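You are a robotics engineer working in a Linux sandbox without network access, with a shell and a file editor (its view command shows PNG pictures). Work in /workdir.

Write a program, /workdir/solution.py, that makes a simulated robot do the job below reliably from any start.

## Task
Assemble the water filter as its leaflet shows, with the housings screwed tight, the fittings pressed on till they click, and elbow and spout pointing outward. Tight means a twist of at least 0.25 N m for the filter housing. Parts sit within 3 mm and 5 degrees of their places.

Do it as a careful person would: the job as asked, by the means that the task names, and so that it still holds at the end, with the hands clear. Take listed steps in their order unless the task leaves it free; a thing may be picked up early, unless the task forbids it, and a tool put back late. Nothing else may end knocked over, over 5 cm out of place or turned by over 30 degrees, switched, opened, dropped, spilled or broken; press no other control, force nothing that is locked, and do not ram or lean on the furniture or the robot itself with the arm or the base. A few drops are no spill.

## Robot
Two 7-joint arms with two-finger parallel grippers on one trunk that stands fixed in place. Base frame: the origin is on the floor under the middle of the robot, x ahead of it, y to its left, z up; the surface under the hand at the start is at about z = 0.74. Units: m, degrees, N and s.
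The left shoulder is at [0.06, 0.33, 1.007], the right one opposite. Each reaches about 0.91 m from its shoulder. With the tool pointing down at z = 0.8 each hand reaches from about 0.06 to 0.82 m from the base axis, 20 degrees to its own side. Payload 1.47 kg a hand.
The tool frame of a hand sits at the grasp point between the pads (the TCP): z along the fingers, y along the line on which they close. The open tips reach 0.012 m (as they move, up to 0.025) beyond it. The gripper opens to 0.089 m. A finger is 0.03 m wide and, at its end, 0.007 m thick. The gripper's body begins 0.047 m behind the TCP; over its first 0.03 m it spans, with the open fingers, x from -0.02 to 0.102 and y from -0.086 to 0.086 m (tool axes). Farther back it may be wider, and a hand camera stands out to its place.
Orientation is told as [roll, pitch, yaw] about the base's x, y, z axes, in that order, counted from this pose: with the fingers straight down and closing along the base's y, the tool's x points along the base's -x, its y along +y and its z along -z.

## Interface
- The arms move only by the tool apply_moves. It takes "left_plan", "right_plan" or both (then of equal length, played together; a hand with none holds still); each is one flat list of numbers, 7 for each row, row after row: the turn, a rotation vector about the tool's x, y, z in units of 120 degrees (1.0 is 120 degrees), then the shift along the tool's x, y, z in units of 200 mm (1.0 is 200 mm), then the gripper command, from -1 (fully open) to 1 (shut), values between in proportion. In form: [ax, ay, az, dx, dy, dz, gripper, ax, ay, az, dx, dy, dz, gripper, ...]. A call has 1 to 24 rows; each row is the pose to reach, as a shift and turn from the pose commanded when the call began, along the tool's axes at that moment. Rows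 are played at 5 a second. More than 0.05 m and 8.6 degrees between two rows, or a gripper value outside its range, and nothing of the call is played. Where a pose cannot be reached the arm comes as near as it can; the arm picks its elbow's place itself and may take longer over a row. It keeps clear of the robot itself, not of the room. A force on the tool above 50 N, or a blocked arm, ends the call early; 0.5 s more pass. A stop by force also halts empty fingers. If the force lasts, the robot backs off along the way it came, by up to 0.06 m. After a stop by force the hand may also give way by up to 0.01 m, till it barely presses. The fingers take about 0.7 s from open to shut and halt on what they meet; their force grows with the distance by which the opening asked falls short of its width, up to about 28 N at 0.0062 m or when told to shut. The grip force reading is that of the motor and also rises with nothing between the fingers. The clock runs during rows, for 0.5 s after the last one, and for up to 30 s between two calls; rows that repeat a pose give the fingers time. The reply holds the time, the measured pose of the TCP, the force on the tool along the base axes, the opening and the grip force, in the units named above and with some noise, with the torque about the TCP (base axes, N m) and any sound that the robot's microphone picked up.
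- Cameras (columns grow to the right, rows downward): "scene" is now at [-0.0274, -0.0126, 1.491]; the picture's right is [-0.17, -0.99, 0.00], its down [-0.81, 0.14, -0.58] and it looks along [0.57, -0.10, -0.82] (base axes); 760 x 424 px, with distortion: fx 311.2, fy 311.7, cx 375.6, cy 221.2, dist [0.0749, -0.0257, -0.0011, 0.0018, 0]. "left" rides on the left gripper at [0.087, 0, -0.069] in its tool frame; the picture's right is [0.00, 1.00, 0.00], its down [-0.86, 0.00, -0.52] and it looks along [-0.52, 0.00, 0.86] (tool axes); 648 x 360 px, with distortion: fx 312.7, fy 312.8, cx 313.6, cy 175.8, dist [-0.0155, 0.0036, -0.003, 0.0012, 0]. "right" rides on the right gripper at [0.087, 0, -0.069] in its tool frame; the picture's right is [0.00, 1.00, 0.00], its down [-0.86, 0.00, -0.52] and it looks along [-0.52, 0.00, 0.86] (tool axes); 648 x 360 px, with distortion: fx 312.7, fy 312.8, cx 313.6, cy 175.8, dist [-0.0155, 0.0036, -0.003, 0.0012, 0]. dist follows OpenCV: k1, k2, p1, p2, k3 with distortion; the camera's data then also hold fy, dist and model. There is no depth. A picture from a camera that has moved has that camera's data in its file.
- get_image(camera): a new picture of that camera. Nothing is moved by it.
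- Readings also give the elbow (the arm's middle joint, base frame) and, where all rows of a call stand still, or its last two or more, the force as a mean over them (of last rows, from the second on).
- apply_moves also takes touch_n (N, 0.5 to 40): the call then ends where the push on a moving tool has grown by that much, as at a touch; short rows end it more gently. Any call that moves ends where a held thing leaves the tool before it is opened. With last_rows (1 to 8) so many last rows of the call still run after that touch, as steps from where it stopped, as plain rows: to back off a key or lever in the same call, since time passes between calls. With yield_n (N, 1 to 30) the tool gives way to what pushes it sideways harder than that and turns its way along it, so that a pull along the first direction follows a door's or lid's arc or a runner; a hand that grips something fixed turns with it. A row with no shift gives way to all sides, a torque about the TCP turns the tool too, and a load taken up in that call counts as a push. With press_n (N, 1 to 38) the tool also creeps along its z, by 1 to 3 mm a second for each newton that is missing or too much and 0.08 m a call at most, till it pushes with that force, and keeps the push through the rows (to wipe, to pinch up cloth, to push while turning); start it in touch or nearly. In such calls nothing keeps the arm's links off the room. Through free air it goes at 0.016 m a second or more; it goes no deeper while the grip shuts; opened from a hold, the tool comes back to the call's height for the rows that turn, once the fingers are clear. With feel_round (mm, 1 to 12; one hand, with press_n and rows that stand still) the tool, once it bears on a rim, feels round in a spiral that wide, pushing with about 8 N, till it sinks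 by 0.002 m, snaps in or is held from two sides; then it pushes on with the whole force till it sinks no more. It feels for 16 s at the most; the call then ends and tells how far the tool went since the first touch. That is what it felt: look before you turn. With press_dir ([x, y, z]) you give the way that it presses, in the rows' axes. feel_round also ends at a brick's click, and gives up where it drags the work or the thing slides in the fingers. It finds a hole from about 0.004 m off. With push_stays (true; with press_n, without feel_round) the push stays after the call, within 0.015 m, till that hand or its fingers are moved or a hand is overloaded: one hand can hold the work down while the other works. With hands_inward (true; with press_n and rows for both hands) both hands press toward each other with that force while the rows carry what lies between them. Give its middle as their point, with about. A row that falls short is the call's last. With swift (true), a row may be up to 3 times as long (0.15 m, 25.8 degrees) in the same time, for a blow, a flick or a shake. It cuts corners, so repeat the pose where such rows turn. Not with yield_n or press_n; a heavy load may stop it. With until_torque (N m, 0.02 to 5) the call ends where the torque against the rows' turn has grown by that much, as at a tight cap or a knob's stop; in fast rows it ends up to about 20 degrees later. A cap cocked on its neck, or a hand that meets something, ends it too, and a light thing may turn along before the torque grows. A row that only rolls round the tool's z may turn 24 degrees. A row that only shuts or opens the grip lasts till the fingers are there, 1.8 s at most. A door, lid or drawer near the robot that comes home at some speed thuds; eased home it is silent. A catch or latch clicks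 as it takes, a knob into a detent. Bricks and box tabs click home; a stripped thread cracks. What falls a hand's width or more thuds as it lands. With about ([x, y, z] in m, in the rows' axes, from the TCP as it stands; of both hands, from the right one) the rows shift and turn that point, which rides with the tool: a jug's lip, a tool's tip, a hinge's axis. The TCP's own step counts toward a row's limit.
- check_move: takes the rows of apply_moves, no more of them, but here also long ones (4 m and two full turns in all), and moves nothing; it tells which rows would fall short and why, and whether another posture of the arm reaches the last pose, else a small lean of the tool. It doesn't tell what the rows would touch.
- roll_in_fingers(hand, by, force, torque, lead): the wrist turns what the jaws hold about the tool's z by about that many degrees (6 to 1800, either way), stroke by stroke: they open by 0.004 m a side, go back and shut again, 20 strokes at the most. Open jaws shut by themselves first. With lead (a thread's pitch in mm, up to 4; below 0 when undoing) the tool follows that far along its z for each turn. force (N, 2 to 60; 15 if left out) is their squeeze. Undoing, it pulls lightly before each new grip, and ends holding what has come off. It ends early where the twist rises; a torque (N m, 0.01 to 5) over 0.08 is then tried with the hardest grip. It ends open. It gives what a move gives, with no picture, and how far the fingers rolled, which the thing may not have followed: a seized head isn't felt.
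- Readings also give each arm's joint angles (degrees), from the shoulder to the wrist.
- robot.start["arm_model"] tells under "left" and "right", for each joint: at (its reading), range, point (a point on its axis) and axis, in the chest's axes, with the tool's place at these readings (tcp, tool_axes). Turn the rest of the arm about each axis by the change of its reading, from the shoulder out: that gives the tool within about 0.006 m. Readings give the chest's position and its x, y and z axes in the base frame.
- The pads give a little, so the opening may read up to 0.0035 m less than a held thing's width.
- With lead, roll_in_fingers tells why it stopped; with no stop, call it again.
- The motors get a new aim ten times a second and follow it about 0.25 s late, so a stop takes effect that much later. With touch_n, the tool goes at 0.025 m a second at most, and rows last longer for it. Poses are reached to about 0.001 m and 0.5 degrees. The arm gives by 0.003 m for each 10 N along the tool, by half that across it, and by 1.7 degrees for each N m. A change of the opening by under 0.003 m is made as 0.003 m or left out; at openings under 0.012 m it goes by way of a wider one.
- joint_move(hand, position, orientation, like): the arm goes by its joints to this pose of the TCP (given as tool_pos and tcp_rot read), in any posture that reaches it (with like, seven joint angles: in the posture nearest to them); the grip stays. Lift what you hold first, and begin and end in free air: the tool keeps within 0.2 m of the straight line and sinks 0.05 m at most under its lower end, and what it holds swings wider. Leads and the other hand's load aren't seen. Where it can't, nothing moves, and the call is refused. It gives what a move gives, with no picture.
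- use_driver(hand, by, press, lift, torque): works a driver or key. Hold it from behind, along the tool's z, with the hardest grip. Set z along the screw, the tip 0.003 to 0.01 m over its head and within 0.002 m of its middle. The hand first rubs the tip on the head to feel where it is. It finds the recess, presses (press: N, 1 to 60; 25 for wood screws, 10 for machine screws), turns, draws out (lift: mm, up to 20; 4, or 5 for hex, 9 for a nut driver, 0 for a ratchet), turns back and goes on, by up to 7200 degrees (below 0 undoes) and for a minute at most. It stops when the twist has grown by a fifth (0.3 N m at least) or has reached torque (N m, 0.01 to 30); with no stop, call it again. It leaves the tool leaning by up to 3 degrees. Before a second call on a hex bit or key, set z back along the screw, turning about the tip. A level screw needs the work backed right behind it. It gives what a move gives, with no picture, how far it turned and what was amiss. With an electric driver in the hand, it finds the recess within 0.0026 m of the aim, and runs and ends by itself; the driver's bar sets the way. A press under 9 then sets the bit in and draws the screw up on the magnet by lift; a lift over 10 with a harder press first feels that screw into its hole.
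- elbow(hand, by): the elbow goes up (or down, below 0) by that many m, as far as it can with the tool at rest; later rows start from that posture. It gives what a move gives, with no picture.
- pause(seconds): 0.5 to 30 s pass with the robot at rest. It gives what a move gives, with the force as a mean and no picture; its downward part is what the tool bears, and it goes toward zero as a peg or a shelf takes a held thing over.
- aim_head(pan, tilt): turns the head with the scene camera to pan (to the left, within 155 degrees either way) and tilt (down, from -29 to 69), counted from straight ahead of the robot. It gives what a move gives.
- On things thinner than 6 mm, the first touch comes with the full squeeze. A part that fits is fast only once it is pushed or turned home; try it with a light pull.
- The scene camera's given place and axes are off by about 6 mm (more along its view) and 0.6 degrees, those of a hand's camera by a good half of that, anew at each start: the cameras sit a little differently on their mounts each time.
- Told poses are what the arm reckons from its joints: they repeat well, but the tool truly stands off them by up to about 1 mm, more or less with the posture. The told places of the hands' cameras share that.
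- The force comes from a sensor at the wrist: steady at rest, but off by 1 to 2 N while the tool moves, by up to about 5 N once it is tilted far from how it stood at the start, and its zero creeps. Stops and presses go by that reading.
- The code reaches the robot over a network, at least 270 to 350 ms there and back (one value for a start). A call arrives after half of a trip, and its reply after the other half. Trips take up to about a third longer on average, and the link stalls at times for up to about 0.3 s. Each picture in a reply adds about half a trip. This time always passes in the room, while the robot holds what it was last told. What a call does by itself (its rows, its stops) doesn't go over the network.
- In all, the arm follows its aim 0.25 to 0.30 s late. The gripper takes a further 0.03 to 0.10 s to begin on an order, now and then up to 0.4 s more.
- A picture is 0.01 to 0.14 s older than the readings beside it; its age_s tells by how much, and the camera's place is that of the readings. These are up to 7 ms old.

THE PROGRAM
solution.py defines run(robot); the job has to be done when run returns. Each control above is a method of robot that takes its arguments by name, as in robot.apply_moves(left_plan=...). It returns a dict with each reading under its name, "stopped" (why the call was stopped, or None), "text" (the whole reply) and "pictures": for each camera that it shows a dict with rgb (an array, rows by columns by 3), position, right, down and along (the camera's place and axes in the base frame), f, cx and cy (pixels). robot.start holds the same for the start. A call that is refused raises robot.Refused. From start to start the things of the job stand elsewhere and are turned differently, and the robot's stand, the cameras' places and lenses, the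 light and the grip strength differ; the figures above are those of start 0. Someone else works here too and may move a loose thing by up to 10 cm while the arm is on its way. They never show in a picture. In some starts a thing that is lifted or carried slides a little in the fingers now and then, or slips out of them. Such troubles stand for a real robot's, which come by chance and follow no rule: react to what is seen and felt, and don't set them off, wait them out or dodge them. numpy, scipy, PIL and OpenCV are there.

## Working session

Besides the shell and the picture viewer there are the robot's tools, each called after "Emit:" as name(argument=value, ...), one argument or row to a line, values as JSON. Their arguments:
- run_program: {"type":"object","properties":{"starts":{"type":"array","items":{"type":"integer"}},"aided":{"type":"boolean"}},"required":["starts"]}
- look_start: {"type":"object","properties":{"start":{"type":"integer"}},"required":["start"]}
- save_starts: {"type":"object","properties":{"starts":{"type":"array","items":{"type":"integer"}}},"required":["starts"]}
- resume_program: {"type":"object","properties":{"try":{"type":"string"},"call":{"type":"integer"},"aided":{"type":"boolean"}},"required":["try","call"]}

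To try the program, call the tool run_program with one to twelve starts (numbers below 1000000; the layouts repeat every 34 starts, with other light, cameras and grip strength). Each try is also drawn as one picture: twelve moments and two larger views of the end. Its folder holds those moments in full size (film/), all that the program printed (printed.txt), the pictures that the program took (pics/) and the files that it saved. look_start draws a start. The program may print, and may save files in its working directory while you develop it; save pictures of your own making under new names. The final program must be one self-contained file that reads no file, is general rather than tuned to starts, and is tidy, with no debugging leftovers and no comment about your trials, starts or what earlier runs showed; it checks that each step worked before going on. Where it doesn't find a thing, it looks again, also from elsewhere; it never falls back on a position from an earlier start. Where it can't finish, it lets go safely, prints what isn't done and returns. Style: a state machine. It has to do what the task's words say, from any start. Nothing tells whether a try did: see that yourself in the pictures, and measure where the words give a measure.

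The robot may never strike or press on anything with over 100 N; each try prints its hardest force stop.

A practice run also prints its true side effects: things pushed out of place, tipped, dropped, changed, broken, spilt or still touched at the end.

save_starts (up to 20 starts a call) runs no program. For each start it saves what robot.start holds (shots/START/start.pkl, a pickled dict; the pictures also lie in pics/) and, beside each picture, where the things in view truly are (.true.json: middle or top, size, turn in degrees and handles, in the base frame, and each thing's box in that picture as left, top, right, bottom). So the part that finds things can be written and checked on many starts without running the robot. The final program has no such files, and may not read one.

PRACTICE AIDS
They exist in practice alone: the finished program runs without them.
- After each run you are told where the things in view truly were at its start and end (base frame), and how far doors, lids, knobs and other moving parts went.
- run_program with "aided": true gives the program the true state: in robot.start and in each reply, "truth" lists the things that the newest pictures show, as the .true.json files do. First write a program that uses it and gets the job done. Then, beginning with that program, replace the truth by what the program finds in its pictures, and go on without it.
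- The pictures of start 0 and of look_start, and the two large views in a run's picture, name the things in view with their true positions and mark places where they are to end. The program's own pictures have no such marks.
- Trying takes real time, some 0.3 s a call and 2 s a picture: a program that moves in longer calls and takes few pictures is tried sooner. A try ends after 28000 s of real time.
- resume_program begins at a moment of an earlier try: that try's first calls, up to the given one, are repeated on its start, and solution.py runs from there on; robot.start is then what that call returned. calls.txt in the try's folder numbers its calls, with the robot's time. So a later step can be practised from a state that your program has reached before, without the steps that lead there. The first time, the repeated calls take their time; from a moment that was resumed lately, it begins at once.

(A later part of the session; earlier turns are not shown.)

```bash
cd /workdir && cat src/65_planner* src/68_tasks*
```

```text
# --------------------------------------------------------------------------------------------
# Planning for one arm
# --------------------------------------------------------------------------------------------

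HOVER, LIFT, LET_GO, MOST_LEAN = 60.0, 45.0, 9.0, 80.0
TRUNK = Body("trunk", np.eye(4), [slab(240, 480, 0, 1080, "black"), slab(200, 200, 1080, 1600, "black")])
MARGINS = {"base": 0.7, "ring board": 0.3, "spout board": 0.3, "leaflet": 10, "spout": 4, "trunk": 10}

Goals = namedtuple("Goals", "poses costs height")  # poses for a part, and from how high it is lowered
Move = namedtuple("Move", "cost tool joints")
Plan = namedtuple("Plan", "cost grasp pick place")
Strokes = namedtuple("Strokes", "cost tool joints angle")
NO_MOVE = Move(np.inf, None, None)


def backed(tools, distance):
    return tools @ shift(z=-distance)


def lean_cost(tools):
    return (angle_between(tools[..., :3, 2], -Z) / 40) ** 2


def slant_of(grasp):
    """Grasps of one slant differ only in where along the part and how deep they take hold."""
    return grasp.width, *np.round(grasp.tool[:3, :3], 1).flat


def sees_seat(grasp):
    """Whether the hand's camera has the place under a held part in its picture."""
    _, down, along = point_of(inverse(grasp.tool @ CAMERA_IN_TOOL), -25 * Z)
    return abs(down) < 0.52 * along


class Planner:
    """Rates and chooses moves of one arm while the other one is parked."""

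    def __init__(self, scene, arm):
        self.chain, self.joints, self.table = arm.chain, arm.joints, scene.table
        self.bodies = [TRUNK, *scene.obstacles()]
        self.other = arm.other.chain.bulk(arm.other.parked)[0]

    def gaps(self, spheres, far=20.0, ignore=()):
        """For each row of balls, its gap to each obstacle beyond that obstacle's margin."""
        gaps = [(spheres[..., 2] - spheres[..., 3]).min(1) - TABLE - 0.3,
                (spheres[..., 1] - spheres[..., 3]).min(1) - self.table[0, 1] - 10]
        if len(spheres) == 0:
            return np.zeros((0, 2))
        low, high = (spheres[..., :3] - spheres[..., 3:]).min((0, 1)), (spheres[..., :3] + spheres[..., 3:]).max((0, 1))
        for body in self.bodies:
            margin, extent = MARGINS.get(body.kind, 2.0), np.abs(body.pose[:3, :3]) @ body.half
            if body not in ignore and (np.abs(body.centre - (low + high) / 2) < (high - low) / 2 + extent + far + margin).all():
                gaps.append(body.ball_gaps(spheres, far + margin).min(1) - margin)
        return np.minimum(np.transpose(gaps), far)

    def link_gaps(self, joints, far=20.0, ignore=()):
        """The least gap of the arm's links and hand from the room and from the other arm."""
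        own = self.chain.bulk(joints)
        apart = (norm(own[:, :, None, :3] - self.other[:, :3]) - own[:, :, None, 3] - self.other[:, 3]).min((1, 2))
        return np.minimum(self.gaps(own[:, 4:14], far + 10, ignore).min(1), apart) - 10

    def rate(self, stations, ignore=()):
        """The cost of each of many moves, and the joint angles at which it begins.  A move is a
        list of stations, each with stacks of tool poses and of openings.  The costs tell of
        strained joints and of narrow gaps, and are infinite where a move cannot be made."""
        first, cost = self.chain.solve(stations[0][0])
        joints, crowding = first.copy(), np.zeros(len(cost))
        for tools, _ in stations[1:]:
            live = np.flatnonzero(np.isfinite(cost))
            if len(live):
                joints[live], miss = self.chain.descend(tools[live], joints[live], 5)
                cost[live] = np.maximum(cost[live], self.chain.strain(joints[live], miss))
        for tools, openings in stations[::-1]:
            live = np.flatnonzero(np.isfinite(cost + crowding))
            if len(live):
                hands = np.array([hand_balls(opening) for opening in np.broadcast_to(openings, len(cost))[live]])
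                gaps = self.gaps(placed_balls(tools[live], hands), 12, ignore)
                crowding[live] = np.maximum(crowding[live], np.where(gaps.min(1) > 0, np.sum((1 - gaps / 12) ** 4, 1) * 2, np.inf))
        live = np.flatnonzero(np.isfinite(cost + crowding))
        if len(live):
            cost[live] += np.where(np.minimum(self.link_gaps(first[live]), self.link_gaps(joints[live])) > 0, 0, np.inf)
        return cost + crowding, first

    def travel_cost(self, joints, start):
        return np.abs(joints - start).max(-1) / 400

    def rate_picks(self, body, tools, widths, openings):
        cost, joints = self.rate([(backed(tools, HOVER), openings), (backed(tools, 35), openings), (backed(tools, 15), openings),
                                  (raised(tools, LIFT), widths), (raised(tools, 20), widths), (tools, widths), (tools, openings)], [body])
        return cost + self.travel_cost(joints, self.joints), joints

    def rate_rests(self, body, poses, slants):
        """How hard it would be to take a part from each of some resting poses.  Grasps of the given
        slants are tried first, at their costs, then those that come most nearly from its top."""
        def liking(grasp):
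            return grasp.cost + slants.get(slant_of(grasp), 12 + 3 * lean_cost(grasp.tool))

        cost, grasps = np.full(len(poses), np.inf), sorted(grasps_of(body.kind), key=liking)
        for facing in np.unique(np.round(poses[:, 2, :3], 1), axis=0):
            alike, usable = np.flatnonzero(norm(poses[:, 2, :3] - facing) < 0.1), {}
            for grasp in grasps:
                tool = poses[alike[0]] @ grasp.tool
                if tool[2, 2] < -0.45 and abs(tool[2, 1]) < 0.1 and slant_of(grasp) not in usable:
                    hand = placed_balls(tool, hand_balls(grasp.width))
                    if (hand[:, 2] - hand[:, 3]).min() > moved(poses[alike[0]], body.skin)[:, 2].min() + 0.5:
                        usable[slant_of(grasp)] = grasp
                if len(usable) == 4:
                    break
            for grasp in usable.values():
                tools = poses[alike] @ grasp.tool
                effort = self.rate_picks(body, tools, grasp.width, grasp.opening)[0] + lean_cost(tools)
                cost[alike] = np.minimum(cost[alike], effort + liking(grasp))
        return cost

    def best_place(self, body, grasp, goals, start):
        """The best way to lower a held part to one of some goals, let go and draw back."""
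        tools = goals.poses @ grasp.tool
        upright = angle_between(tools[:, :3, 2], -Z) < MOST_LEAN
        if not upright.any():
            return NO_MOVE
        tools, extra = tools[upright], np.broadcast_to(goals.costs, len(upright))[upright] + (not sees_seat(grasp))
        cost, joints = self.rate([*[(raised(tools, goals.height * share), grasp.width) for share in (1, 0.66, 0.33)],
                                  *[(backed(tools, distance), grasp.width + LET_GO) for distance in (HOVER, 30, 12, 0)],
                                  (tools, grasp.width)], [body])
        cost = cost + extra + lean_cost(tools) + self.travel_cost(joints, start)
        return Move(cost.min(), tools[cost.argmin()], joints[cost.argmin()])

    def rate_slants(self, body, goals):
        """The slants of grasp with which a part can be set at one of some goals, and their costs."""
        costs, tries = {}, Counter()
        for grasp in sorted(grasps_of(body.kind), key=lambda grasp: grasp.cost):
            slant = slant_of(grasp)
            if slant not in costs and tries[slant] < 3:
                tries[slant] += 1
                cost = self.best_place(body, grasp, goals, self.joints).cost
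                costs.update({slant: cost} if np.isfinite(cost) else {})
        return costs

    def best_plan(self, body, goals, barred, limit):
        """The best grasp with which a part can be picked up and set at one of some goals, if it
        costs less than a limit.  Tool poses like the barred ones cost more."""
        grasps, best = grasps_of(body.kind), Plan(limit, None, None, None)
        pose, spins = body.pose, np.eye(4)[None]
        if body.kind not in SIDED:
            spins = turn(Z, azimuth_of(pose[2]) + np.arange(0, 360, 15))
        local = np.array([grasp.tool for grasp in grasps])
        tools = (pose @ spins)[None] @ local[:, None]
        leans = np.degrees(np.arccos(np.clip(-(local[:, :3, 2] @ goals.poses[:, 2, :3].T).min(1, initial=1), -1, 1)))
        hope = np.array([grasp.cost for grasp in grasps])[:, None] + lean_cost(tools) + (tools[..., 2, 1] / 0.3) ** 2
        bound = hope + np.where(leans < MOST_LEAN, (leans / 40) ** 2, np.inf)[:, None]
        bound[(tools[..., 2, 2] > -0.4) | (np.abs(tools[..., 2, 1]) > 0.55)] = np.inf
        for tool in barred:
            bound += 3 * ((norm(tools[..., :3, 3] - tool[:3, 3]) < 12) & (np.sum(tools[..., :3, :3] * tool[:3, :3], (-1, -2)) > 2.8))
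        places, tries = {}, Counter()
        slants = [slant_of(grasp) for grasp in grasps]
        while bound.min() + 0.7 < best.cost:
            batch = np.argsort(bound, None)[:min(200, np.isfinite(bound).sum())]
            numbers, sides = np.unravel_index(batch, bound.shape)
            costs, joints = self.rate_picks(body, tools[numbers, sides], *np.array([grasps[number][1:3] for number in numbers]).T)
            hopes, bound[numbers, sides] = costs + bound[numbers, sides], np.inf
            for i in np.argsort(hopes):
                number, pick = numbers[i], Move(costs[i], tools[numbers[i], sides[i]], joints[i])
                key = grasps[number].tool.tobytes()
                if hopes[i] + 0.2 < best.cost and key not in places and tries[slants[number]] < 8:
                    places[key] = self.best_place(body, grasps[number], goals, pick.joints)
                    tries[slants[number]] += 1
                total = hopes[i] - (leans[number] / 40) ** 2 + places.get(key, NO_MOVE).cost
                if total < best.cost:
                    best = Plan(total, grasps[number], pick, places[key])
            bound[[tries[slant] == 8 for slant in slants]] = np.inf
        return best if best.grasp else None

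    def best_strokes(self, housing):
        """The grasp on a housing's band that allows the longest, easiest turns."""
        best, headings = Strokes(np.inf, None, None, 0), -np.arange(0, 540, 7.5)
        for lean in (0, 12, -12, 24, -24, 36, -36):
            if abs(lean) / 8 + 1 > best.cost:
                break
            tools = housing.pose @ shift(z=105.5) @ turn(Z, headings) @ turn(Y, lean) @ TOOL_DOWN @ shift(z=14 - tip_depth(56))
            cost, joints = self.rate([(tools, 68), (raised(tools, -THREAD_DEPTH), 68), (raised(tools, -THREAD_DEPTH), 56)], [housing])
            entry, _ = self.rate([(backed(tools, distance), 68) for distance in (40, 20, 0)], [housing])
            smooth = (np.abs(np.diff(joints, axis=0)).max(1) < 20) & (np.abs(joints[1:, 6]) < 140) & (np.abs(joints[:-1, 6]) < 140)
            for first, steps in itertools.product(range(48), (4, 6, 8, 12, 16, 20, 24)):
                total = abs(lean) / 8 + 24 / steps + cost[first:first + steps + 1].max() + 0.2 * entry[first]
                if smooth[first:first + steps].all() and total < best.cost:
                    best = Strokes(total, tools[first], joints[first], 7.5 * steps)
        return best

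    def best_view(self, target, distance, earlier):
        """The best place from which to look at a point, away from the eyes of earlier views."""
        poses = grid(np.arange(0, 360, 15), (12, 24, 36, 48))
        tools = looking_at(target, distance, *poses.T)
        cost, joints = self.rate([(tools, FULL_OPENING), (raised(tools, -30), FULL_OPENING)])
        eyes = point_of(tools, CAMERA_IN_TOOL[:3, 3])
        for body in self.bodies:
            cost = cost + 2 * body.hides(target + 12 * Z, eyes) * (body.gap((target + 12 * Z)[None]) > 0)
        for eye in earlier:
            cost = cost + 6 * np.maximum(0, 1 - angle_between(eyes - target, eye - target) / 45)
        cost = cost + 3 * self.travel_cost(joints, self.joints) + lean_cost(tools)
        return Move(cost.min(), tools[cost.argmin()], joints[cost.argmin()])

    def route(self, goal, spheres, room, loaded):
        """Postures through which the arm can go to a goal in straight lines of its joints, with
        the given balls in its tool frame and, except near the ends, this much room around them.
        A load is kept over the table.  The robot itself keeps the links off its trunk."""
        def free(joints):
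            tools = self.chain.forward(joints)[0]
            gaps = np.minimum(self.gaps(placed_balls(tools, spheres), room).min(1), self.link_gaps(joints, room, [TRUNK]))
            return np.minimum(gaps, tools[:, 0, 3] - self.table[0, 0] - room) if loaded else gaps, tools

        def needed(tools):
            away = norm(tools[:, None, :3, 3] - ends[:, :3, 3])
            leaving = end_gaps - 1.5 + 0.2 * np.maximum(away - 25, 0) - np.clip(away / 10, 0, 0.3 * np.maximum(end_gaps, 0))
            return np.minimum(leaving.min(1), room - 0.1)

        def passable(a, b):
            gaps, tools = free(np.linspace(nodes[a], nodes[b], 4 + int(np.abs(nodes[a] - nodes[b]).max() / 4)))
            places = tools[:, :3, 3]
            aside = norm(places - np.linspace(places[0], places[-1], len(places)))
            return (gaps > needed(tools)).all() and aside.max() < 160 and places[:, 2].min() > min(places[[0, -1], 2]) - 35

        nodes = np.array([self.joints, goal])
        end_gaps, ends = free(nodes)
        shares, inward, up = grid((0, 0.5, 1), (0, 70, 170), (25, 60, 110, 180, 270)).T[..., None]
        seeds = self.joints + shares * (goal - self.joints)
        vias = self.chain.forward(seeds)[0]
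        vias[:, :3, 3] += unit((self.chain.shoulder - vias[:, :3, 3]) * (1, 1, 0)) * inward + Z * up
        joints, miss = self.chain.descend(vias, seeds)
        gaps, vias = free(joints)
        usable = (miss < 1) & (gaps > needed(vias)) & (np.abs(joints - self.chain.limits.mean(1)) < np.ptp(self.chain.limits, axis=1) / 2 - 3).all(1)
        nodes, places = np.vstack([nodes, joints[usable]]), np.concatenate([ends, vias[usable]])[:, :3, 3]
        lengths = 150 + norm(places[:, None] - places) + np.abs(nodes[:, None] - nodes).max(2)
        queue, reached = [(0.0, 0.0, [0])], set()
        while queue:
            _, so_far, path = heapq.heappop(queue)
            if path[-1] not in reached and (len(path) == 1 or passable(*path[-2:])):
                if path[-1] == 1:
                    return nodes[path[1:]]
                reached.add(path[-1])
                for node in set(range(len(nodes))) - reached:
                    length = so_far + lengths[path[-1], node]
                    heapq.heappush(queue, (length + lengths[node, 1] * (node != 1), length, path + [node]))
        return None


# --------------------------------------------------------------------------------------------
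# Choosing which arm moves which part, and where to
# --------------------------------------------------------------------------------------------

@dataclass
class Task:
    """A part to be moved: to the seat of a step or, with no step, to a free spot."""
    arm: "Arm"
    body: Body
    step: Step
    plan: Plan

    def __post_init__(self):
        self.slack = self.step.slack if self.step else rest_slack(self.body.kind)
        self.stops = self.step.stops if self.step else (LIFT + self.slack,)
        self.goal = raised(self.plan.place.tool, -self.slack) @ inverse(self.plan.grasp.tool)


def span(arm, *points):
    """How far out an arm has to reach for the farthest of some points."""
    return np.max([norm((point - arm.chain.shoulder)[..., :2]) for point in points], 0)


class Foreman:
    """Finds the next task for a step.  `barred` holds tool poses at which a grasp went wrong."""

    def __init__(self, scene, arms):
        self.scene, self.arms, self.barred = scene, arms, []
        self.detours, self.tampings = Counter(), Counter()

    def seat(self, step):
        return self.scene.base.pose @ step.seat

    def nearest_arm(self, point):
        return min(self.arms, key=lambda arm: span(arm, point))

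    def seat_goals(self, step):
        return Goals(raised(self.seat(step), step.slack) @ seat_spins(step.kind), 0.0, step.stops[0] - step.slack)

    def spot_goals(self, body, stance, arm, step):
        """Poses of a part in a stance at free spots where an arm can set it down, and from which it
        can best be taken again, on to the seat of a step if there is one."""
        placer = self.nearest_arm(self.seat(step)[:3, 3]) if step else arm
        poses, room = self.scene.free_places(body, stance)
        cost = np.where(room > 25, (np.maximum(80 - room, 0) / 25) ** 2, np.inf)
        cost += (np.maximum(self.scene.table[0, 0] + 110 - poses[..., 0, 3], 0) / 40) ** 2
        cost[(norm(poses[..., :2, 3] - body.centre[:2]) < 100) & (step is None)] = np.inf
        for one in (arm, placer):
            cost += (np.maximum(np.abs(span(one, poses[..., :3, 3]) - 490) - 90, 0) / 60) ** 2
        goals = []
        for column, costs in zip(poses.swapaxes(0, 1), cost.T):
            for _ in range(5):
                if np.isfinite(costs.min()):
                    goals.append(column[costs.argmin()])
                    costs[norm(column[:, :3, 3] - goals[-1][:3, 3]) < 80] = np.inf
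        goals, planner = np.reshape(goals, (-1, 4, 4)), Planner(self.scene, placer)
        ease = np.minimum(planner.rate_rests(body, goals, planner.rate_slants(body, self.seat_goals(step)) if step else {}), 30)
        return Goals(raised(goals, rest_slack(body.kind)), np.sqrt(1 + ease - ease.min(initial=30)) - 1, LIFT)

    def is_covered(self, body):
        """Whether lifting a part would push another one."""
        points = moved(raised(body.pose, np.array([6, 15, 30])), body.skin)
        return any(other.gap(points).min() < -2.5 for other in self.scene.loose() if other is not body)

    def blockers(self, step):
        """The loose parts that lie in the way into the seat of a step."""
        points = moved(raised(self.seat(step), np.arange(0, step.stops[0], 7)), SKINS[step.kind])
        return [other for other in self.scene.loose() if other.gap(points).min() < 0.5]

    def direct(self, step, bodies, limit=np.inf):
        """The easiest way to take one of some parts straight to the seat of a step."""
        seat, best = self.seat(step)[:3, 3], None
        for body, arm in sorted(itertools.product(bodies, self.arms), key=lambda pair: span(pair[1], pair[0].centre, seat)):
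            if span(arm, body.centre, seat) > 900 or best and limit < 4:
                break
            plan = Planner(self.scene, arm).best_plan(body, self.seat_goals(step), self.barred, limit)
            if plan:
                best, limit = Task(arm, body, step, plan), plan.cost - 0.3
        return best

    def set_aside(self, body, step):
        """Ways to set a part down at a free spot, one for each stance."""
        for stance in stances(body):
            for arm in sorted(self.arms, key=lambda arm: span(arm, body.centre)):
                plan = span(arm, body.centre) < 950 and Planner(self.scene, arm).best_plan(
                    body, self.spot_goals(body, stance, arm, step), self.barred, np.inf)
                if plan:
                    yield Task(arm, body, None, plan)
                    break

    def detour(self, step, bodies, limit):
        """A way to set a part down so that it is then easier to take to its seat.  With no limit
        to the cost, a way that only brings it into a handier pose will do."""
        handier = None
        for body in bodies:
            for task in self.set_aside(body, step):
                before, body.pose = body.pose, task.goal
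                onward = self.direct(step, [body], limit - 3 - task.plan.cost / 4)
                body.pose = before
                if onward:
                    return task
                if limit == np.inf and self.detours[body] < 2 and not handier:
                    handier = task
        return handier

    def clearing(self, bodies):
        """A way to move the first of some parts that can be moved out of the way."""
        for body in bodies:
            if self.detours[body] < 3 and not self.is_covered(body):
                for task in self.set_aside(body, None):
                    return task
        return None

    def neighbours(self, step, bodies):
        """The loose parts near the seat of a step or near one of some parts, nearest first."""
        def distance(other):
            return other.gap(np.array([self.seat(step)[:3, 3], *(body.centre for body in bodies if body is not other)])).min()

        return sorted((other for other in self.scene.loose() if distance(other) < 130), key=distance)

    def task_for(self, step):
        """The task that takes a part to the seat of a step, or else one that helps toward it."""
        blockers = self.blockers(step)
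        bodies = [body for body in blockers or self.scene.loose() if body.kind == step.kind]
        if len(blockers) > min(1, len(bodies)):
            task, other = None, self.clearing(blockers)
        else:
            free = sorted((body for body in bodies if not self.is_covered(body)), key=lambda body: self.scene.base.gap(body.centre))
            strays = [body for body in free if self.scene.base.gap(body.centre) < body.reach]
            task = strays and self.direct(step, strays) or self.direct(step, free)
            if not bodies or task and (task.plan.cost < 8 or self.detours[step]) or self.detours[step] > 7:
                return task
            other = self.detour(step, free, task.plan.cost if task else np.inf)
            other = other or (None if task else self.clearing(self.neighbours(step, bodies)))
        if other:
            self.detours.update([step, other.body])
        return other or task

    def task_with(self, arm, step, grasp):
        """What to do with the held part: take it to the seat of a step, or else set it down."""
        def choices():
            if step and not self.blockers(step):
                yield step, self.seat_goals(step)
            for stance in stances(body):
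                yield None, self.spot_goals(body, stance, arm, step)

        body, planner = self.scene.held, Planner(self.scene, arm)
        for chosen, goals in choices():
            place = planner.best_place(body, grasp, goals, arm.joints)
            if np.isfinite(place.cost):
                return Task(arm, body, chosen, Plan(place.cost, grasp, None, place))
        return None

    def tamping(self, step):
        """A way to push down a ring that is caught on its collar, with a finger on either side."""
        seat, best = self.seat(step)[:3, 3], None
        for ring in self.blockers(step) if step.kind == "ring" and self.tampings[step] < 6 else []:
            if ring.kind == "ring" and norm((ring.centre - seat)[:2]) < 8:
                downhill = 30 * ring.pose[:3, 2] + ring.centre - seat
                for arm, lean, aside in itertools.product(self.arms, (0, 12, -12, 24, -24), (0, 20, -20, 40, -40)):
                    tool = turn(Y, lean) @ TOOL_DOWN @ shift(x=13 * np.sign(lean), z=-tip_depth(TAMP_OPENING))
                    grasp = Grasp(tool, TAMP_OPENING, TAMP_OPENING, 0)
                    poses = frame(origin=seat + 6.5 * Z) @ turn(Z, azimuth_of(downhill) + aside + np.array([90, 270]))
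                    place = Planner(self.scene, arm).best_place(ring, grasp, Goals(poses, 0.0, LIFT), arm.joints)
                    cost = place.cost + abs(aside) / 20 + abs(lean) / 12
                    if cost < (best.plan.cost if best else np.inf):
                        best = Task(arm, ring, step, Plan(cost, grasp, None, place))
        self.tampings[step] += best is not None
        return best
```

```bash
cd /workdir && cat src/70_arm* src/80_job*
```

```text
# --------------------------------------------------------------------------------------------
# Driving the robot
# --------------------------------------------------------------------------------------------

class Mishap(Exception):
    """Something did not go as planned."""


def difference(a, b):
    """The distance and the angle between two poses."""
    return norm(a[:3, 3] - b[:3, 3]), norm(rotation_vector(a @ inverse(b)))


def within(a, b, distance, angle):
    return np.all(np.less(difference(a, b), (distance, angle)))


class Arm:
    """One arm with its gripper and its camera, and their latest readings."""

    def __init__(self, robot, side):
        self.robot, self.side, self.sign, self.other = robot, side, 1 if side == "left" else -1, None
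        self.chain, self.camera = Chain(robot.start, side), Camera(robot.start["pictures"][side])
        self.parked = self.posture(shift(270, self.sign * 370, 1130) @ turn(Z, -self.sign * 70) @ TOOL_DOWN)
        self.opening, self.clicked = FULL_OPENING, False
        self.read(robot.start)

    def posture(self, tool):
        return self.chain.solve(tool[None])[0][0]

    def read(self, reply):
        def reading(name):
            return np.array(reply.get(f"{self.side}_{name}", reply[f"{self.side}_contact_force"]), float)

        rotation = Rotation.from_euler("xyz", reading("tcp_rot"), degrees=True).as_matrix()
        self.pose = frame(rotation, 1000 * reading("tool_pos")) @ TOOL_DOWN
        self.joints, self.width = reading("joint angles"), 1000 * float(reading("grip_width"))
        self.force, self.torque = reading("mean force"), reading("wrist_torque")
        self.stopped = reply.get("stopped")
        self.clicked |= any(line.startswith("heard") and ("snap" in line or "click" in line)
                            for line in reply.get("text", "").splitlines())

    def call(self, control, **arguments):
        """Runs a control of the robot.  A stop that was not asked for is a mishap."""
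        self.read(getattr(self.robot, control)(**arguments))
        if self.stopped and any(sign in self.stopped for sign in ("left the tool", "blocked", "its limit")):
            raise Mishap(self.stopped.split(": ")[-1].split(";")[0])

    def rest(self, seconds=0.5):
        self.call("pause", seconds=seconds)

    def look(self):
        self.rest()
        view = View(self.camera, self.robot.get_image(camera=self.side)["pictures"][self.side], self.width)
        if self.camera.wood is not None:
            view.weigh_colours()
        return view

    def follow(self, poses, **options):
        """Plays rows through some tool poses.  False if it was stopped on the way."""
        origin = self.pose
        for first in range(0, len(poses), 24):
            steps = inverse(origin) @ np.array(poses[first:first + 24])
            grip = np.full(len(steps), np.clip(1 - 2 * self.opening / FULL_OPENING, -1, 1))
            rows = np.c_[rotation_vector(steps) / 120, steps[:, :3, 3] / 200, grip]
            self.call("apply_moves", **{f"{self.side}_plan": rows.ravel().tolist()}, **options)
            if self.stopped:
                return False
            origin = origin @ steps[-1]
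        return True

    def move(self, goal):
        count = int(1 + np.max(np.divide(difference(goal, self.pose), (15, 5))))
        self.follow(blend(self.pose, goal, np.arange(1, count + 1) / count))

    def feel(self, goal, force, pace=5.0):
        """Goes straight to a pose and slows down before it.  False if it met something first."""
        length = max(difference(goal, self.pose)[0], 0.1)
        left = np.r_[np.arange(0, 8, 1.6), np.arange(8, length, pace)]
        return self.follow(blend(self.pose, goal, 1 - left[left < length][::-1] / length), touch_n=force)

    def push_down(self, force, rows, **options):
        self.follow([self.pose] * rows, press_n=force, press_dir=(-self.pose[2, :3]).tolist(), **options)

    def unload(self, idle_force):
        """Gives way until the hand bears no more than it does in free air."""
        for _ in range(3):
            if norm(self.force - idle_force) > 4:
                self.follow([frame(origin=0.3 * (self.force - idle_force)) @ self.pose] * 2)

    def twist_about(self, point):
        """The torque on the hand about the vertical through a point, in N m."""
        return self.torque[2] + np.cross(self.pose[:3, 3] - point, self.force)[2] / 1000

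    def set_opening(self, opening):
        if opening != self.opening:
            self.opening = opening
            self.follow([self.pose])

    def swing_to(self, joints):
        """Goes to a posture along a straight line of the joints."""
        way = self.chain.forward(np.linspace(self.joints, joints, 2 + int(np.abs(joints - self.joints).max() / 2)))[0]
        orientation = Rotation.from_matrix((way[-1] @ TOOL_DOWN)[:3, :3]).as_euler("xyz", degrees=True)
        try:
            self.call("joint_move", hand=self.side, position=(way[-1, :3, 3] / 1000).tolist(),
                      orientation=orientation.tolist(), like=joints.tolist())
        except self.robot.Refused:
            self.follow(way[1:])


# --------------------------------------------------------------------------------------------
# The state machine
# --------------------------------------------------------------------------------------------

# For the left arm: the point looked at, the camera's distance, its azimuth and its lean.
OVERVIEWS = [((600, 380), 470, 30, 36), ((570, 370), 440, 82, 33), ((440, 300), 440, 180, 33),
             ((590, 160), 440, -90, 33), ((700, 90), 440, -60, 27)]
MOST_MISHAPS, MOST_VIEWS = 50, 24
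EMPTY_WIDTH, SCREW_OPENING = 2.5, 68.0
SNUG, TIGHT, TIGHT_ENOUGH = 0.15, 0.5, 0.35  # twists in N m


@dataclass
class Screwing:
    """A housing that is being screwed on: the foot of its axis, the tool's pose at the start of
    a stroke as seen from there, the angle of a stroke, and the angle turned so far."""
    step: Step
    foot: np.ndarray
    grip: np.ndarray
    stroke: float
    turned: float = 0.0
    strokes: int = 0


class Job:
    """Each state is a method that does one thing, checks it, and returns the next state.

    survey -> decide, and from there by one of these ways back to decide:
        hunt
        reach -> grasp -> carry -> align -> insert (-> press) -> release -> check
        replan -> carry -> ...
        tamp -> check
        straddle -> stroke <-> tighten -> withdraw
    or at last (give_up ->) finish.  A mishap in any state leads through `recover` to `decide`.
    """

    def __init__(self, robot):
        self.robot, self.arms = robot, [Arm(robot, side) for side in ("left", "right")]
        self.arms[0].other, self.arms[1].other = self.arms[::-1]
        self.views = [View(arm.camera, robot.start["pictures"][arm.side], arm.width) for arm in self.arms]
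        self.scene = self.foreman = self.task = self.screwing = None
        self.arm, self.way_out = self.arms[0], None  # the arm at work, and where it can draw back to
        self.as_taken = self.in_hand = None  # the held part's pose in the tool: as gripped, as last seen
        self.idle_force, self.tries = np.zeros(3), 0
        self.seated, self.secured = {}, set()  # the part of each step; those screwed or clicked on
        self.searched, self.rounds, self.mishaps = defaultdict(list), Counter(), 0

    def run(self, state):
        while state:
            try:
                state = state()
            except (Mishap, self.robot.Refused) as mishap:
                self.mishaps += 1
                print(f"While in '{state.__name__}': {mishap}")
                state = self.recover if self.mishaps < MOST_MISHAPS + 10 else None
        self.report()

    # ---- Helpers

    def is_seated(self, step):
        return step in self.seated and self.seated[step] in self.scene.mounted

    def is_done(self, step):
        return self.is_seated(step) and (step.kind not in ("housing", *FITTINGS) or self.seated[step] in self.secured)

    def open_steps(self):
        """The steps of the earliest stage that is not complete."""
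        steps = [step for step in STEPS if not self.is_done(step)]
        return [step for step in steps if step.stage == steps[0].stage]

    def note_seated(self, step, body, sunk=0.0):
        self.scene.mount(body, raised(step.seat, -sunk))
        self.seated[step] = body

    def travel(self, arm, joints):
        """Takes an arm to a posture by a free way, with the other arm parked."""
        if np.abs(arm.other.joints - arm.other.parked).max() > 25 and joints is not arm.parked:
            self.travel(arm.other, arm.other.parked)
        self.arm, self.way_out = arm, None
        spheres, loaded = hand_balls(round(arm.width)), self.scene.held is not None and arm is self.task.arm
        if loaded:
            spheres = np.vstack([spheres, load_balls(self.scene.held.kind, self.in_hand)])
        planner = Planner(self.scene, arm)
        routes = (planner.route(joints, spheres, room, loaded) for room in (35, 20, 8))
        route = next((route for route in routes if route is not None), None)
        if route is None:
            self.way_out = shift(*unit(arm.chain.shoulder - arm.pose[:3, 3])[:2] * 15, 30) @ arm.pose
            raise Mishap(f"the {arm.side} arm has no free way")
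        for posture in route:
            arm.swing_to(posture)

    def lose(self, body):
        self.scene.lose(body)
        self.searched[body.kind], self.views = [], []

    def next_lookout(self, kind):
        """The next place at which to look for a missing thing: the hints, then all over the table."""
        searched = self.searched[kind]
        sweep = grid((440, 660), self.scene.table[:, 1].mean() + np.arange(-480, 481, 240), [TABLE + 20])
        sweep = sweep[np.argsort(norm(sweep - searched[0]))] if searched else sweep
        places = [(hint, 70) for hint in self.scene.hints.get(kind, []) if len(searched) < 12] + [(place, 120) for place in sweep]
        return next((place for place, apart in places if all(norm((place - other)[:2]) > apart for other in searched)), None)

    def see_base(self, view, step, *but):
        """The base's pose as a close view of a seat shows it."""
        pose = self.scene.sight_base(view, step.seat, *but)
        if pose is None:
            self.lose(self.scene.base)
            raise Mishap("the base is not where it was")
        return pose

    def tool_at(self, height):
        """The tool pose that holds the part at a height over its goal."""
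        return raised(self.task.goal, height) @ inverse(self.in_hand)

    def height(self):
        """How far the held part is over its goal."""
        return (self.arm.pose @ self.in_hand - self.task.goal)[2] @ (*self.task.body.middle, 1)

    def mind_grip(self):
        if self.arm.width < EMPTY_WIDTH:
            raise Mishap(f"the {self.task.body.kind} slipped out of the fingers")

    # ---- Finding things

    def survey(self):
        """Looks over the table with both hand cameras and builds the model of it."""
        for arm in self.arms:
            arm.other.swing_to(arm.other.parked)
            for (x, y), distance, azimuth, lean in OVERVIEWS:
                arm.swing_to(arm.posture(looking_at((x, arm.sign * y, TABLE), distance, arm.sign * azimuth, lean)))
                self.views.append(arm.look())
        cameras = [arm.camera for arm in self.arms]
        for camera in cameras:
            own = [view for view in self.views if view.camera is camera]
            place_mount(camera, own)
            find_wood(camera, own)
        reconcile(self.views, cameras)
        for view in self.views:
            view.weigh_colours()
        self.scene = Scene(find_table(self.views))
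        self.foreman = Foreman(self.scene, self.arms)
        self.scene.take_stock(self.views)
        return self.decide

    def hunt(self):
        """Looks for a missing thing at one more place, from several sides."""
        kind, target = next((kind, place) for kind in self.scene.missing() if (place := self.next_lookout(kind)) is not None)
        self.searched[kind].append(target)
        for _ in range(3):
            eyes = [view.eye for view in self.views if norm(view.eye - target) < 480]
            for arm in sorted(self.arms, key=lambda arm: span(arm, target)):
                move = Planner(self.scene, arm).best_view(target, 420 if kind in FURNISHINGS else 330, eyes)
                if np.isfinite(move.cost):
                    self.travel(arm, move.joints)
                    self.views = [*self.views[1 - MOST_VIEWS:], arm.look()]
                    break
        if self.views:
            self.scene.take_stock(self.views)
        return self.decide

    # ---- Choosing

    def adopt(self, step):
        """Counts a part as seated if it is seen at the seat of a step."""
        seat = self.foreman.seat(step)
        for body in self.scene.loose():
            if body.kind == step.kind and step.kind not in FITTINGS:
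                offset, lean = body.centre - point_of(seat, body.middle), tilt(body.pose)
                sunk = THREAD_DEPTH * (step.kind == "housing")
                if norm(offset[:2]) < 3 and -3 - sunk < offset[2] < 2.5 and min(lean, 180 - lean if step.kind in TWO_ENDED else lean) < 4:
                    self.note_seated(step, body, np.clip(-offset[2], 0, sunk))
                    return

    def decide(self):
        """Chooses what to do next."""
        def urgency(step):
            return len(self.foreman.blockers(step)), min(span(arm, self.foreman.seat(step)[:3, 3]) for arm in self.arms)

        if self.mishaps >= MOST_MISHAPS:
            return self.give_up
        if self.scene.held:
            return self.replan
        missing = self.scene.missing()
        if any(self.next_lookout(kind) is not None for kind in missing):
            return self.hunt
        if "base" in missing:
            return self.search_again(["base"])
        for step in self.open_steps():
            if not self.is_seated(step):
                self.adopt(step)
        steps = self.open_steps()
        if any(map(self.is_seated, steps)):
            return self.straddle
        for step in sorted(steps, key=urgency, reverse=True):
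            if step in self.seated and step.kind in missing:
                continue  # the part that was put there may still be on that seat
            self.task = self.foreman.tamping(step)
            if self.task:
                return self.tamp
            self.task = self.foreman.task_for(step)
            if self.task:
                return self.reach
        return self.search_again([step.kind for step in steps if step.kind in missing]) if steps else self.finish

    def search_again(self, kinds):
        """The state that goes over the table once more for one of some things, if that is worth it."""
        for kind in kinds:
            if self.rounds[kind] < 2:
                self.rounds[kind] += 1
                self.searched[kind] = []
                return self.hunt
        return self.give_up

    def replan(self):
        """Chooses anew how to place the held part.  After two tries it is set down."""
        self.tries += 1
        grasp = self.task.plan.grasp._replace(tool=inverse(self.in_hand))
        step = self.task.step if self.tries < 2 and self.scene.all_of("base") else None
        task = self.foreman.task_with(self.task.arm, step, grasp)
        if task is None or self.tries > 5:
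            return self.lay_down
        self.task = task
        return self.carry

    # ---- Moving a part

    def reach(self):
        """Brings the hand over the part and makes sure that all is still as planned."""
        arm, body, plan = self.task.arm, self.task.body, self.task.plan
        self.foreman.barred.append(plan.pick.tool)
        arm.set_opening(plan.grasp.opening)
        self.travel(arm, plan.pick.joints)
        view, before = arm.look(), body.pose
        gone = [other for other in self.scene.vanished(view) if other is not body]
        gone += [] if self.scene.confirm(body, view, body.freedom * (1, 1, 0.25, 0.3, 0.3, 1)) else [body]
        for other in gone:
            self.lose(other)
        if gone or not within(body.pose, before, 4, 5):
            raise Mishap(f"things near the {body.kind} are not where they were")
        self.task.plan = plan._replace(pick=plan.pick._replace(tool=body.pose @ inverse(before) @ plan.pick.tool))
        return self.grasp

    def grasp(self):
        """Closes the fingers on the part and lifts it.  For a ring the tips go down till they touch."""
        arm, body, plan = self.task.arm, self.task.body, self.task.plan
        self.way_out, self.views = backed(plan.pick.tool, HOVER), []
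        arm.move(self.way_out)
        if body.kind == "ring":
            arm.feel(raised(plan.pick.tool, -3.5), 3)
        elif not arm.feel(plan.pick.tool, 5):
            arm.move(backed(arm.pose, 1))
        if not within(arm.pose, plan.pick.tool, 4.5, 3):
            raise Mishap(f"the hand met something on its way to the {body.kind}")
        arm.set_opening(0)
        if not -3.5 < arm.width - plan.grasp.width < 5:
            width = arm.width
            arm.set_opening(plan.grasp.opening)
            raise Mishap(f"the fingers closed to {width:.0f} mm on the {body.kind}")
        offset = (inverse(arm.pose) @ plan.pick.tool)[:3, 3] * (1, 0, 1)
        self.as_taken = self.in_hand = frame(origin=offset) @ inverse(plan.grasp.tool)
        self.scene.held, self.tries, self.way_out = body, 0, raised(arm.pose, LIFT)
        if not arm.feel(self.way_out, 20):
            self.scene.held, self.way_out = None, backed(plan.pick.tool, HOVER)
            arm.feel(plan.pick.tool, 5)
            arm.set_opening(plan.grasp.opening)
            raise Mishap(f"the {body.kind} does not lift freely")
        self.mind_grip()
        self.foreman.barred.pop()
        return self.carry

    def carry(self):
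        self.travel(self.task.arm, self.task.plan.place.joints)
        self.mind_grip()
        return self.align

    def sight(self, on_base):
        """Looks how the part lies in the hand and where its goal, given on the base, really is."""
        arm, task = self.arm, self.task
        view = arm.look()
        self.mind_grip()
        in_hand, has_slid = self.scene.sight_held(view, arm.pose, self.as_taken)
        if in_hand is not None:
            self.in_hand, self.as_taken = in_hand, in_hand if has_slid else self.as_taken
        task.body.pose = arm.pose @ self.in_hand
        if task.step:
            task.goal = self.see_base(view, task.step, task.body) @ on_base
            if in_hand is None:
                raise Mishap(f"the {task.body.kind} is not seen in the fingers as it was taken")

    def align(self):
        """Lowers the part stop by stop, and by sight brings it exactly over its goal."""
        arm, task = self.arm, self.task
        self.way_out = arm.pose
        on_base = task.step and inverse(self.scene.base.pose) @ task.goal
        for number, height in enumerate(task.stops):
            if number and not arm.feel(self.tool_at(height), 5):
                raise Mishap(f"the {task.body.kind} met something over its seat")
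            for _ in range(3):
                self.sight(on_base)
                if not within(self.tool_at(height), arm.pose, 14, 10):
                    raise Mishap(f"the {task.body.kind} has shifted in the fingers")
                settled = within(self.tool_at(height), arm.pose, 2.5, 2)
                arm.move(self.tool_at(height))
                if settled:
                    break
        arm.rest()
        self.idle_force, arm.clicked = arm.force, False
        return self.insert

    def insert(self):
        """Lowers the part until it bears, and feels for the way in if that is too soon."""
        arm, task = self.arm, self.task
        if arm.feel(self.tool_at(-3), 4, 1.6 if task.step else 5):
            arm.feel(self.tool_at(-9 if task.step else -25), 4)
        if task.step and self.height() > task.slack + 4:
            arm.push_down(10, 4, feel_round=4)
        self.mind_grip()
        if task.step and not -6 < self.height() < task.slack + 4:
            raise Mishap(f"the {task.body.kind} stops {self.height():.0f} mm over its place")
        return self.press if task.step and task.body.kind in FITTINGS else self.release

    def press(self):
        """Presses a fitting on until it clicks.  With no click heard, a light pull tells."""
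        arm = self.arm
        for force in (18, 26, 34):
            if not arm.clicked:
                arm.push_down(force, 10)
        if not arm.clicked:
            arm.unload(self.idle_force)
            if arm.feel(raised(arm.pose, 6), 5):
                raise Mishap(f"the {self.task.body.kind} did not click on")
        self.secured.add(self.task.body)
        return self.release

    def release(self):
        """Lets go and draws back."""
        arm, task = self.arm, self.task
        arm.unload(self.idle_force)
        self.scene.held, task.body.pose = None, task.goal
        task.body.freedom = FLAT if abs(task.goal[2, 2]) > 0.99 else FREE
        if task.step:
            self.note_seated(task.step, task.body)
        arm.set_opening(round(max(task.plan.grasp.width, arm.width) + LET_GO))
        self.way_out = backed(arm.pose, HOVER)
        arm.move(self.way_out)
        return self.check

    def tamp(self):
        """Frees a ring that is caught on its collar.  One finger presses its high side onto the
        rim and wipes it off; then both go down beside the collar."""
        arm, task = self.task.arm, self.task
        arm.set_opening(TAMP_OPENING)
        self.travel(arm, task.plan.place.joints)
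        on_base, self.way_out, self.views = inverse(self.scene.base.pose) @ task.plan.place.tool, arm.pose, []
        tool = self.see_base(arm.look(), task.step) @ on_base
        start = tool @ shift(y=TAMP_DRAG * np.sign(tool[:3, 1] @ task.body.pose[:3, 2]))
        arm.move(raised(start, 28))
        arm.feel(raised(start, 9), 2.5, 1.6)
        arm.follow(blend(arm.pose, raised(tool, arm.pose[2, 3] - tool[2, 3] - 0.5), np.linspace(0, 1, 7)[1:]))
        arm.feel(tool, 9, 1.6)
        arm.move(raised(tool, HOVER))
        self.note_seated(task.step, task.body)
        return self.check

    def check(self):
        """Looks whether the part has stayed where it was put.  A ring often catches on its collar."""
        task, view = self.task, self.arm.look()
        self.way_out = None
        if task.step:
            self.see_base(view, task.step, task.body)
        body, goal, centre = task.body, task.body.pose, task.body.centre
        if task.step and body.kind == "ring":
            seen = self.scene.confirm(body, view, FREE / 2, RING_CAUGHT)
        else:
            seen = self.scene.confirm(body, view, FREE if task.step else body.freedom * (1, 1, 0.25, 0.3, 0.3, 1))
        stayed = norm(body.centre - centre) < 4 and angle_between(body.pose[:3, 2], goal[:3, 2]) < 8
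        if seen and not stayed and body.kind == "ring":
            self.scene.unmount(body)
        elif body not in self.secured and not (seen and stayed):
            self.lose(body)
            raise Mishap(f"the {body.kind} is not seen where it was put")
        elif task.step:
            self.note_seated(task.step, body)
        return self.decide

    # ---- Screwing a housing tight

    def straddle(self):
        """Brings the open fingers down on both sides of a housing's band."""
        step = next(filter(self.is_seated, self.open_steps()))
        housing, self.views = self.seated[step], []
        strokes, arm = min(((Planner(self.scene, arm).best_strokes(housing), arm) for arm in self.arms
                            if span(arm, housing.centre) < 860), key=lambda pair: pair[0].cost, default=(NO_MOVE, None))
        if not np.isfinite(strokes.cost):
            return self.give_up
        grip = frame(origin=-housing.pose[:3, 3]) @ strokes.tool
        arm.set_opening(SCREW_OPENING)
        self.travel(arm, arm.chain.descend(backed(strokes.tool, 40)[None], strokes.joints)[0][0])
        self.see_base(arm.look(), step)
        self.screwing = Screwing(step, frame(origin=housing.pose[:3, 3]), grip, strokes.angle)
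        tool = self.screwing.foot @ grip
        self.way_out = backed(tool, 40)
        arm.move(self.way_out)
        if not arm.feel(tool, 5) and not within(arm.pose, tool, 3, 3):
            raise Mishap("the hand met something on its way to the housing")
        return self.stroke

    def seize(self):
        """Shuts the fingers on the housing's band."""
        self.screwing.strokes += 1
        self.arm.set_opening(0)
        trouble = ("is not between the fingers" if abs(self.arm.width - 56) > 3.5 else
                   "turns without getting tight" if self.screwing.turned > 2400 or self.screwing.strokes > 100 else None)
        if trouble:
            self.arm.set_opening(SCREW_OPENING)
            self.lose(self.seated[self.screwing.step])
            raise Mishap(f"the housing {trouble}")

    def wind(self, angles, **options):
        """Turns the gripped housing clockwise down its thread.  False if it was stopped."""
        arm, screwing, before = self.arm, self.screwing, self.arm.pose
        room = max(0, screwing.foot[2, 3] - TABLE - screwing.step.seat[2, 3] + THREAD_DEPTH)
        way = shift(z=-np.minimum(THREAD_PITCH * angles / 360, room)) @ turn(Z, -angles)
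        unhindered = arm.follow(screwing.foot @ way @ inverse(screwing.foot) @ before, **options)
        motion = arm.pose @ inverse(before)
        angle = 90 - heading(motion @ turn(Z, 90))
        band = point_of(motion @ screwing.foot, (0, 0, 105))
        screwing.foot = shift(*band[:2], screwing.foot[2, 3] - min(THREAD_PITCH * angle / 360, room))
        screwing.turned += angle
        return unhindered

    def turn_back(self):
        """Opens the fingers and takes them round to the start of a stroke."""
        arm, screwing = self.arm, self.screwing
        arm.set_opening(SCREW_OPENING)
        angle = 90 - heading(arm.pose @ inverse(screwing.grip) @ turn(Z, 90))
        arm.follow(screwing.foot @ turn(Z, np.linspace(-angle, 0, 2 + int(abs(angle) / 8))[1:]) @ screwing.grip)

    def stroke(self):
        """Turns the housing by one stroke of the wrist, or until it resists."""
        self.seize()
        unhindered = self.wind(np.arange(7.5, self.screwing.stroke + 1, 7.5), until_torque=SNUG)
        self.turn_back()
        return self.stroke if unhindered else self.tighten

    def tighten(self):
        """Turns the housing on in small steps, and reads the twist after each with the hand at rest."""
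        arm, screwing, twists = self.arm, self.screwing, [0.0]
        arm.rest()
        idle = arm.twist_about(screwing.foot[:3, 3])
        self.seize()
        while twists[-1] < TIGHT and len(twists) < 16:
            self.wind(np.full(2, 2.0))
            twists.append(arm.twist_about(screwing.foot[:3, 3]) - idle)
        if max(twists) > TIGHT_ENOUGH and twists[-1] > SNUG:
            return self.withdraw
        self.turn_back()
        return self.tighten if twists[-1] > SNUG else self.stroke

    def withdraw(self):
        """Lets go of a tight housing and notes where the base has come to stand."""
        arm, step = self.arm, self.screwing.step
        self.secured.add(self.seated[step])
        self.note_seated(step, self.seated[step], THREAD_DEPTH)
        arm.set_opening(SCREW_OPENING)
        self.way_out = backed(arm.pose, 40)
        arm.move(self.way_out)
        self.see_base(arm.look(), step)
        return self.decide

    # ---- Trouble, and the end

    def recover(self):
        """Gets the hand into free air after a mishap, and notes if it has lost its part."""
        arm, held = self.arm, self.scene and self.scene.held
        arm.rest(1.5)
        if held and arm.width < EMPTY_WIDTH:
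            self.scene.held, held.pose = None, arm.pose @ self.in_hand
            self.lose(held)
            self.scene.hints[held.kind] = [np.r_[held.centre[:2], TABLE + 30]]
        elif not held and arm.opening == 0 and arm.width > EMPTY_WIDTH:
            arm.set_opening(min(FULL_OPENING, round(arm.width + LET_GO)))
        if self.way_out is not None:
            way_out, self.way_out = self.way_out, None
            arm.move(way_out)
        return self.decide if self.scene else self.survey

    def lay_down(self):
        """Lowers the held part gently just where it is, and lets go."""
        arm, held = self.task.arm, self.scene.held
        arm.feel(raised(arm.pose, TABLE - arm.pose[2, 3]), 4)
        arm.set_opening(min(FULL_OPENING, round(arm.width + LET_GO)))
        self.scene.held, held.pose, self.way_out = None, arm.pose @ self.in_hand, backed(arm.pose, HOVER)
        self.lose(held)
        arm.move(self.way_out)
        return self.decide

    def give_up(self):
        return self.lay_down if self.scene.held else self.finish

    def finish(self):
        """Takes both hands clear of the work."""
        for arm in (self.arm, self.arm.other):
            if np.abs(arm.joints - arm.parked).max() > 25:
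                self.travel(arm, arm.parked)

    def report(self):
        undone = [f"{step.kind} (stage {step.stage})" for step in STEPS if not self.is_done(step)]
        print("Not done: " + ", ".join(undone) if undone else "The filter is assembled.")


def run(robot):
    job = Job(robot)
    job.run(job.survey)
```

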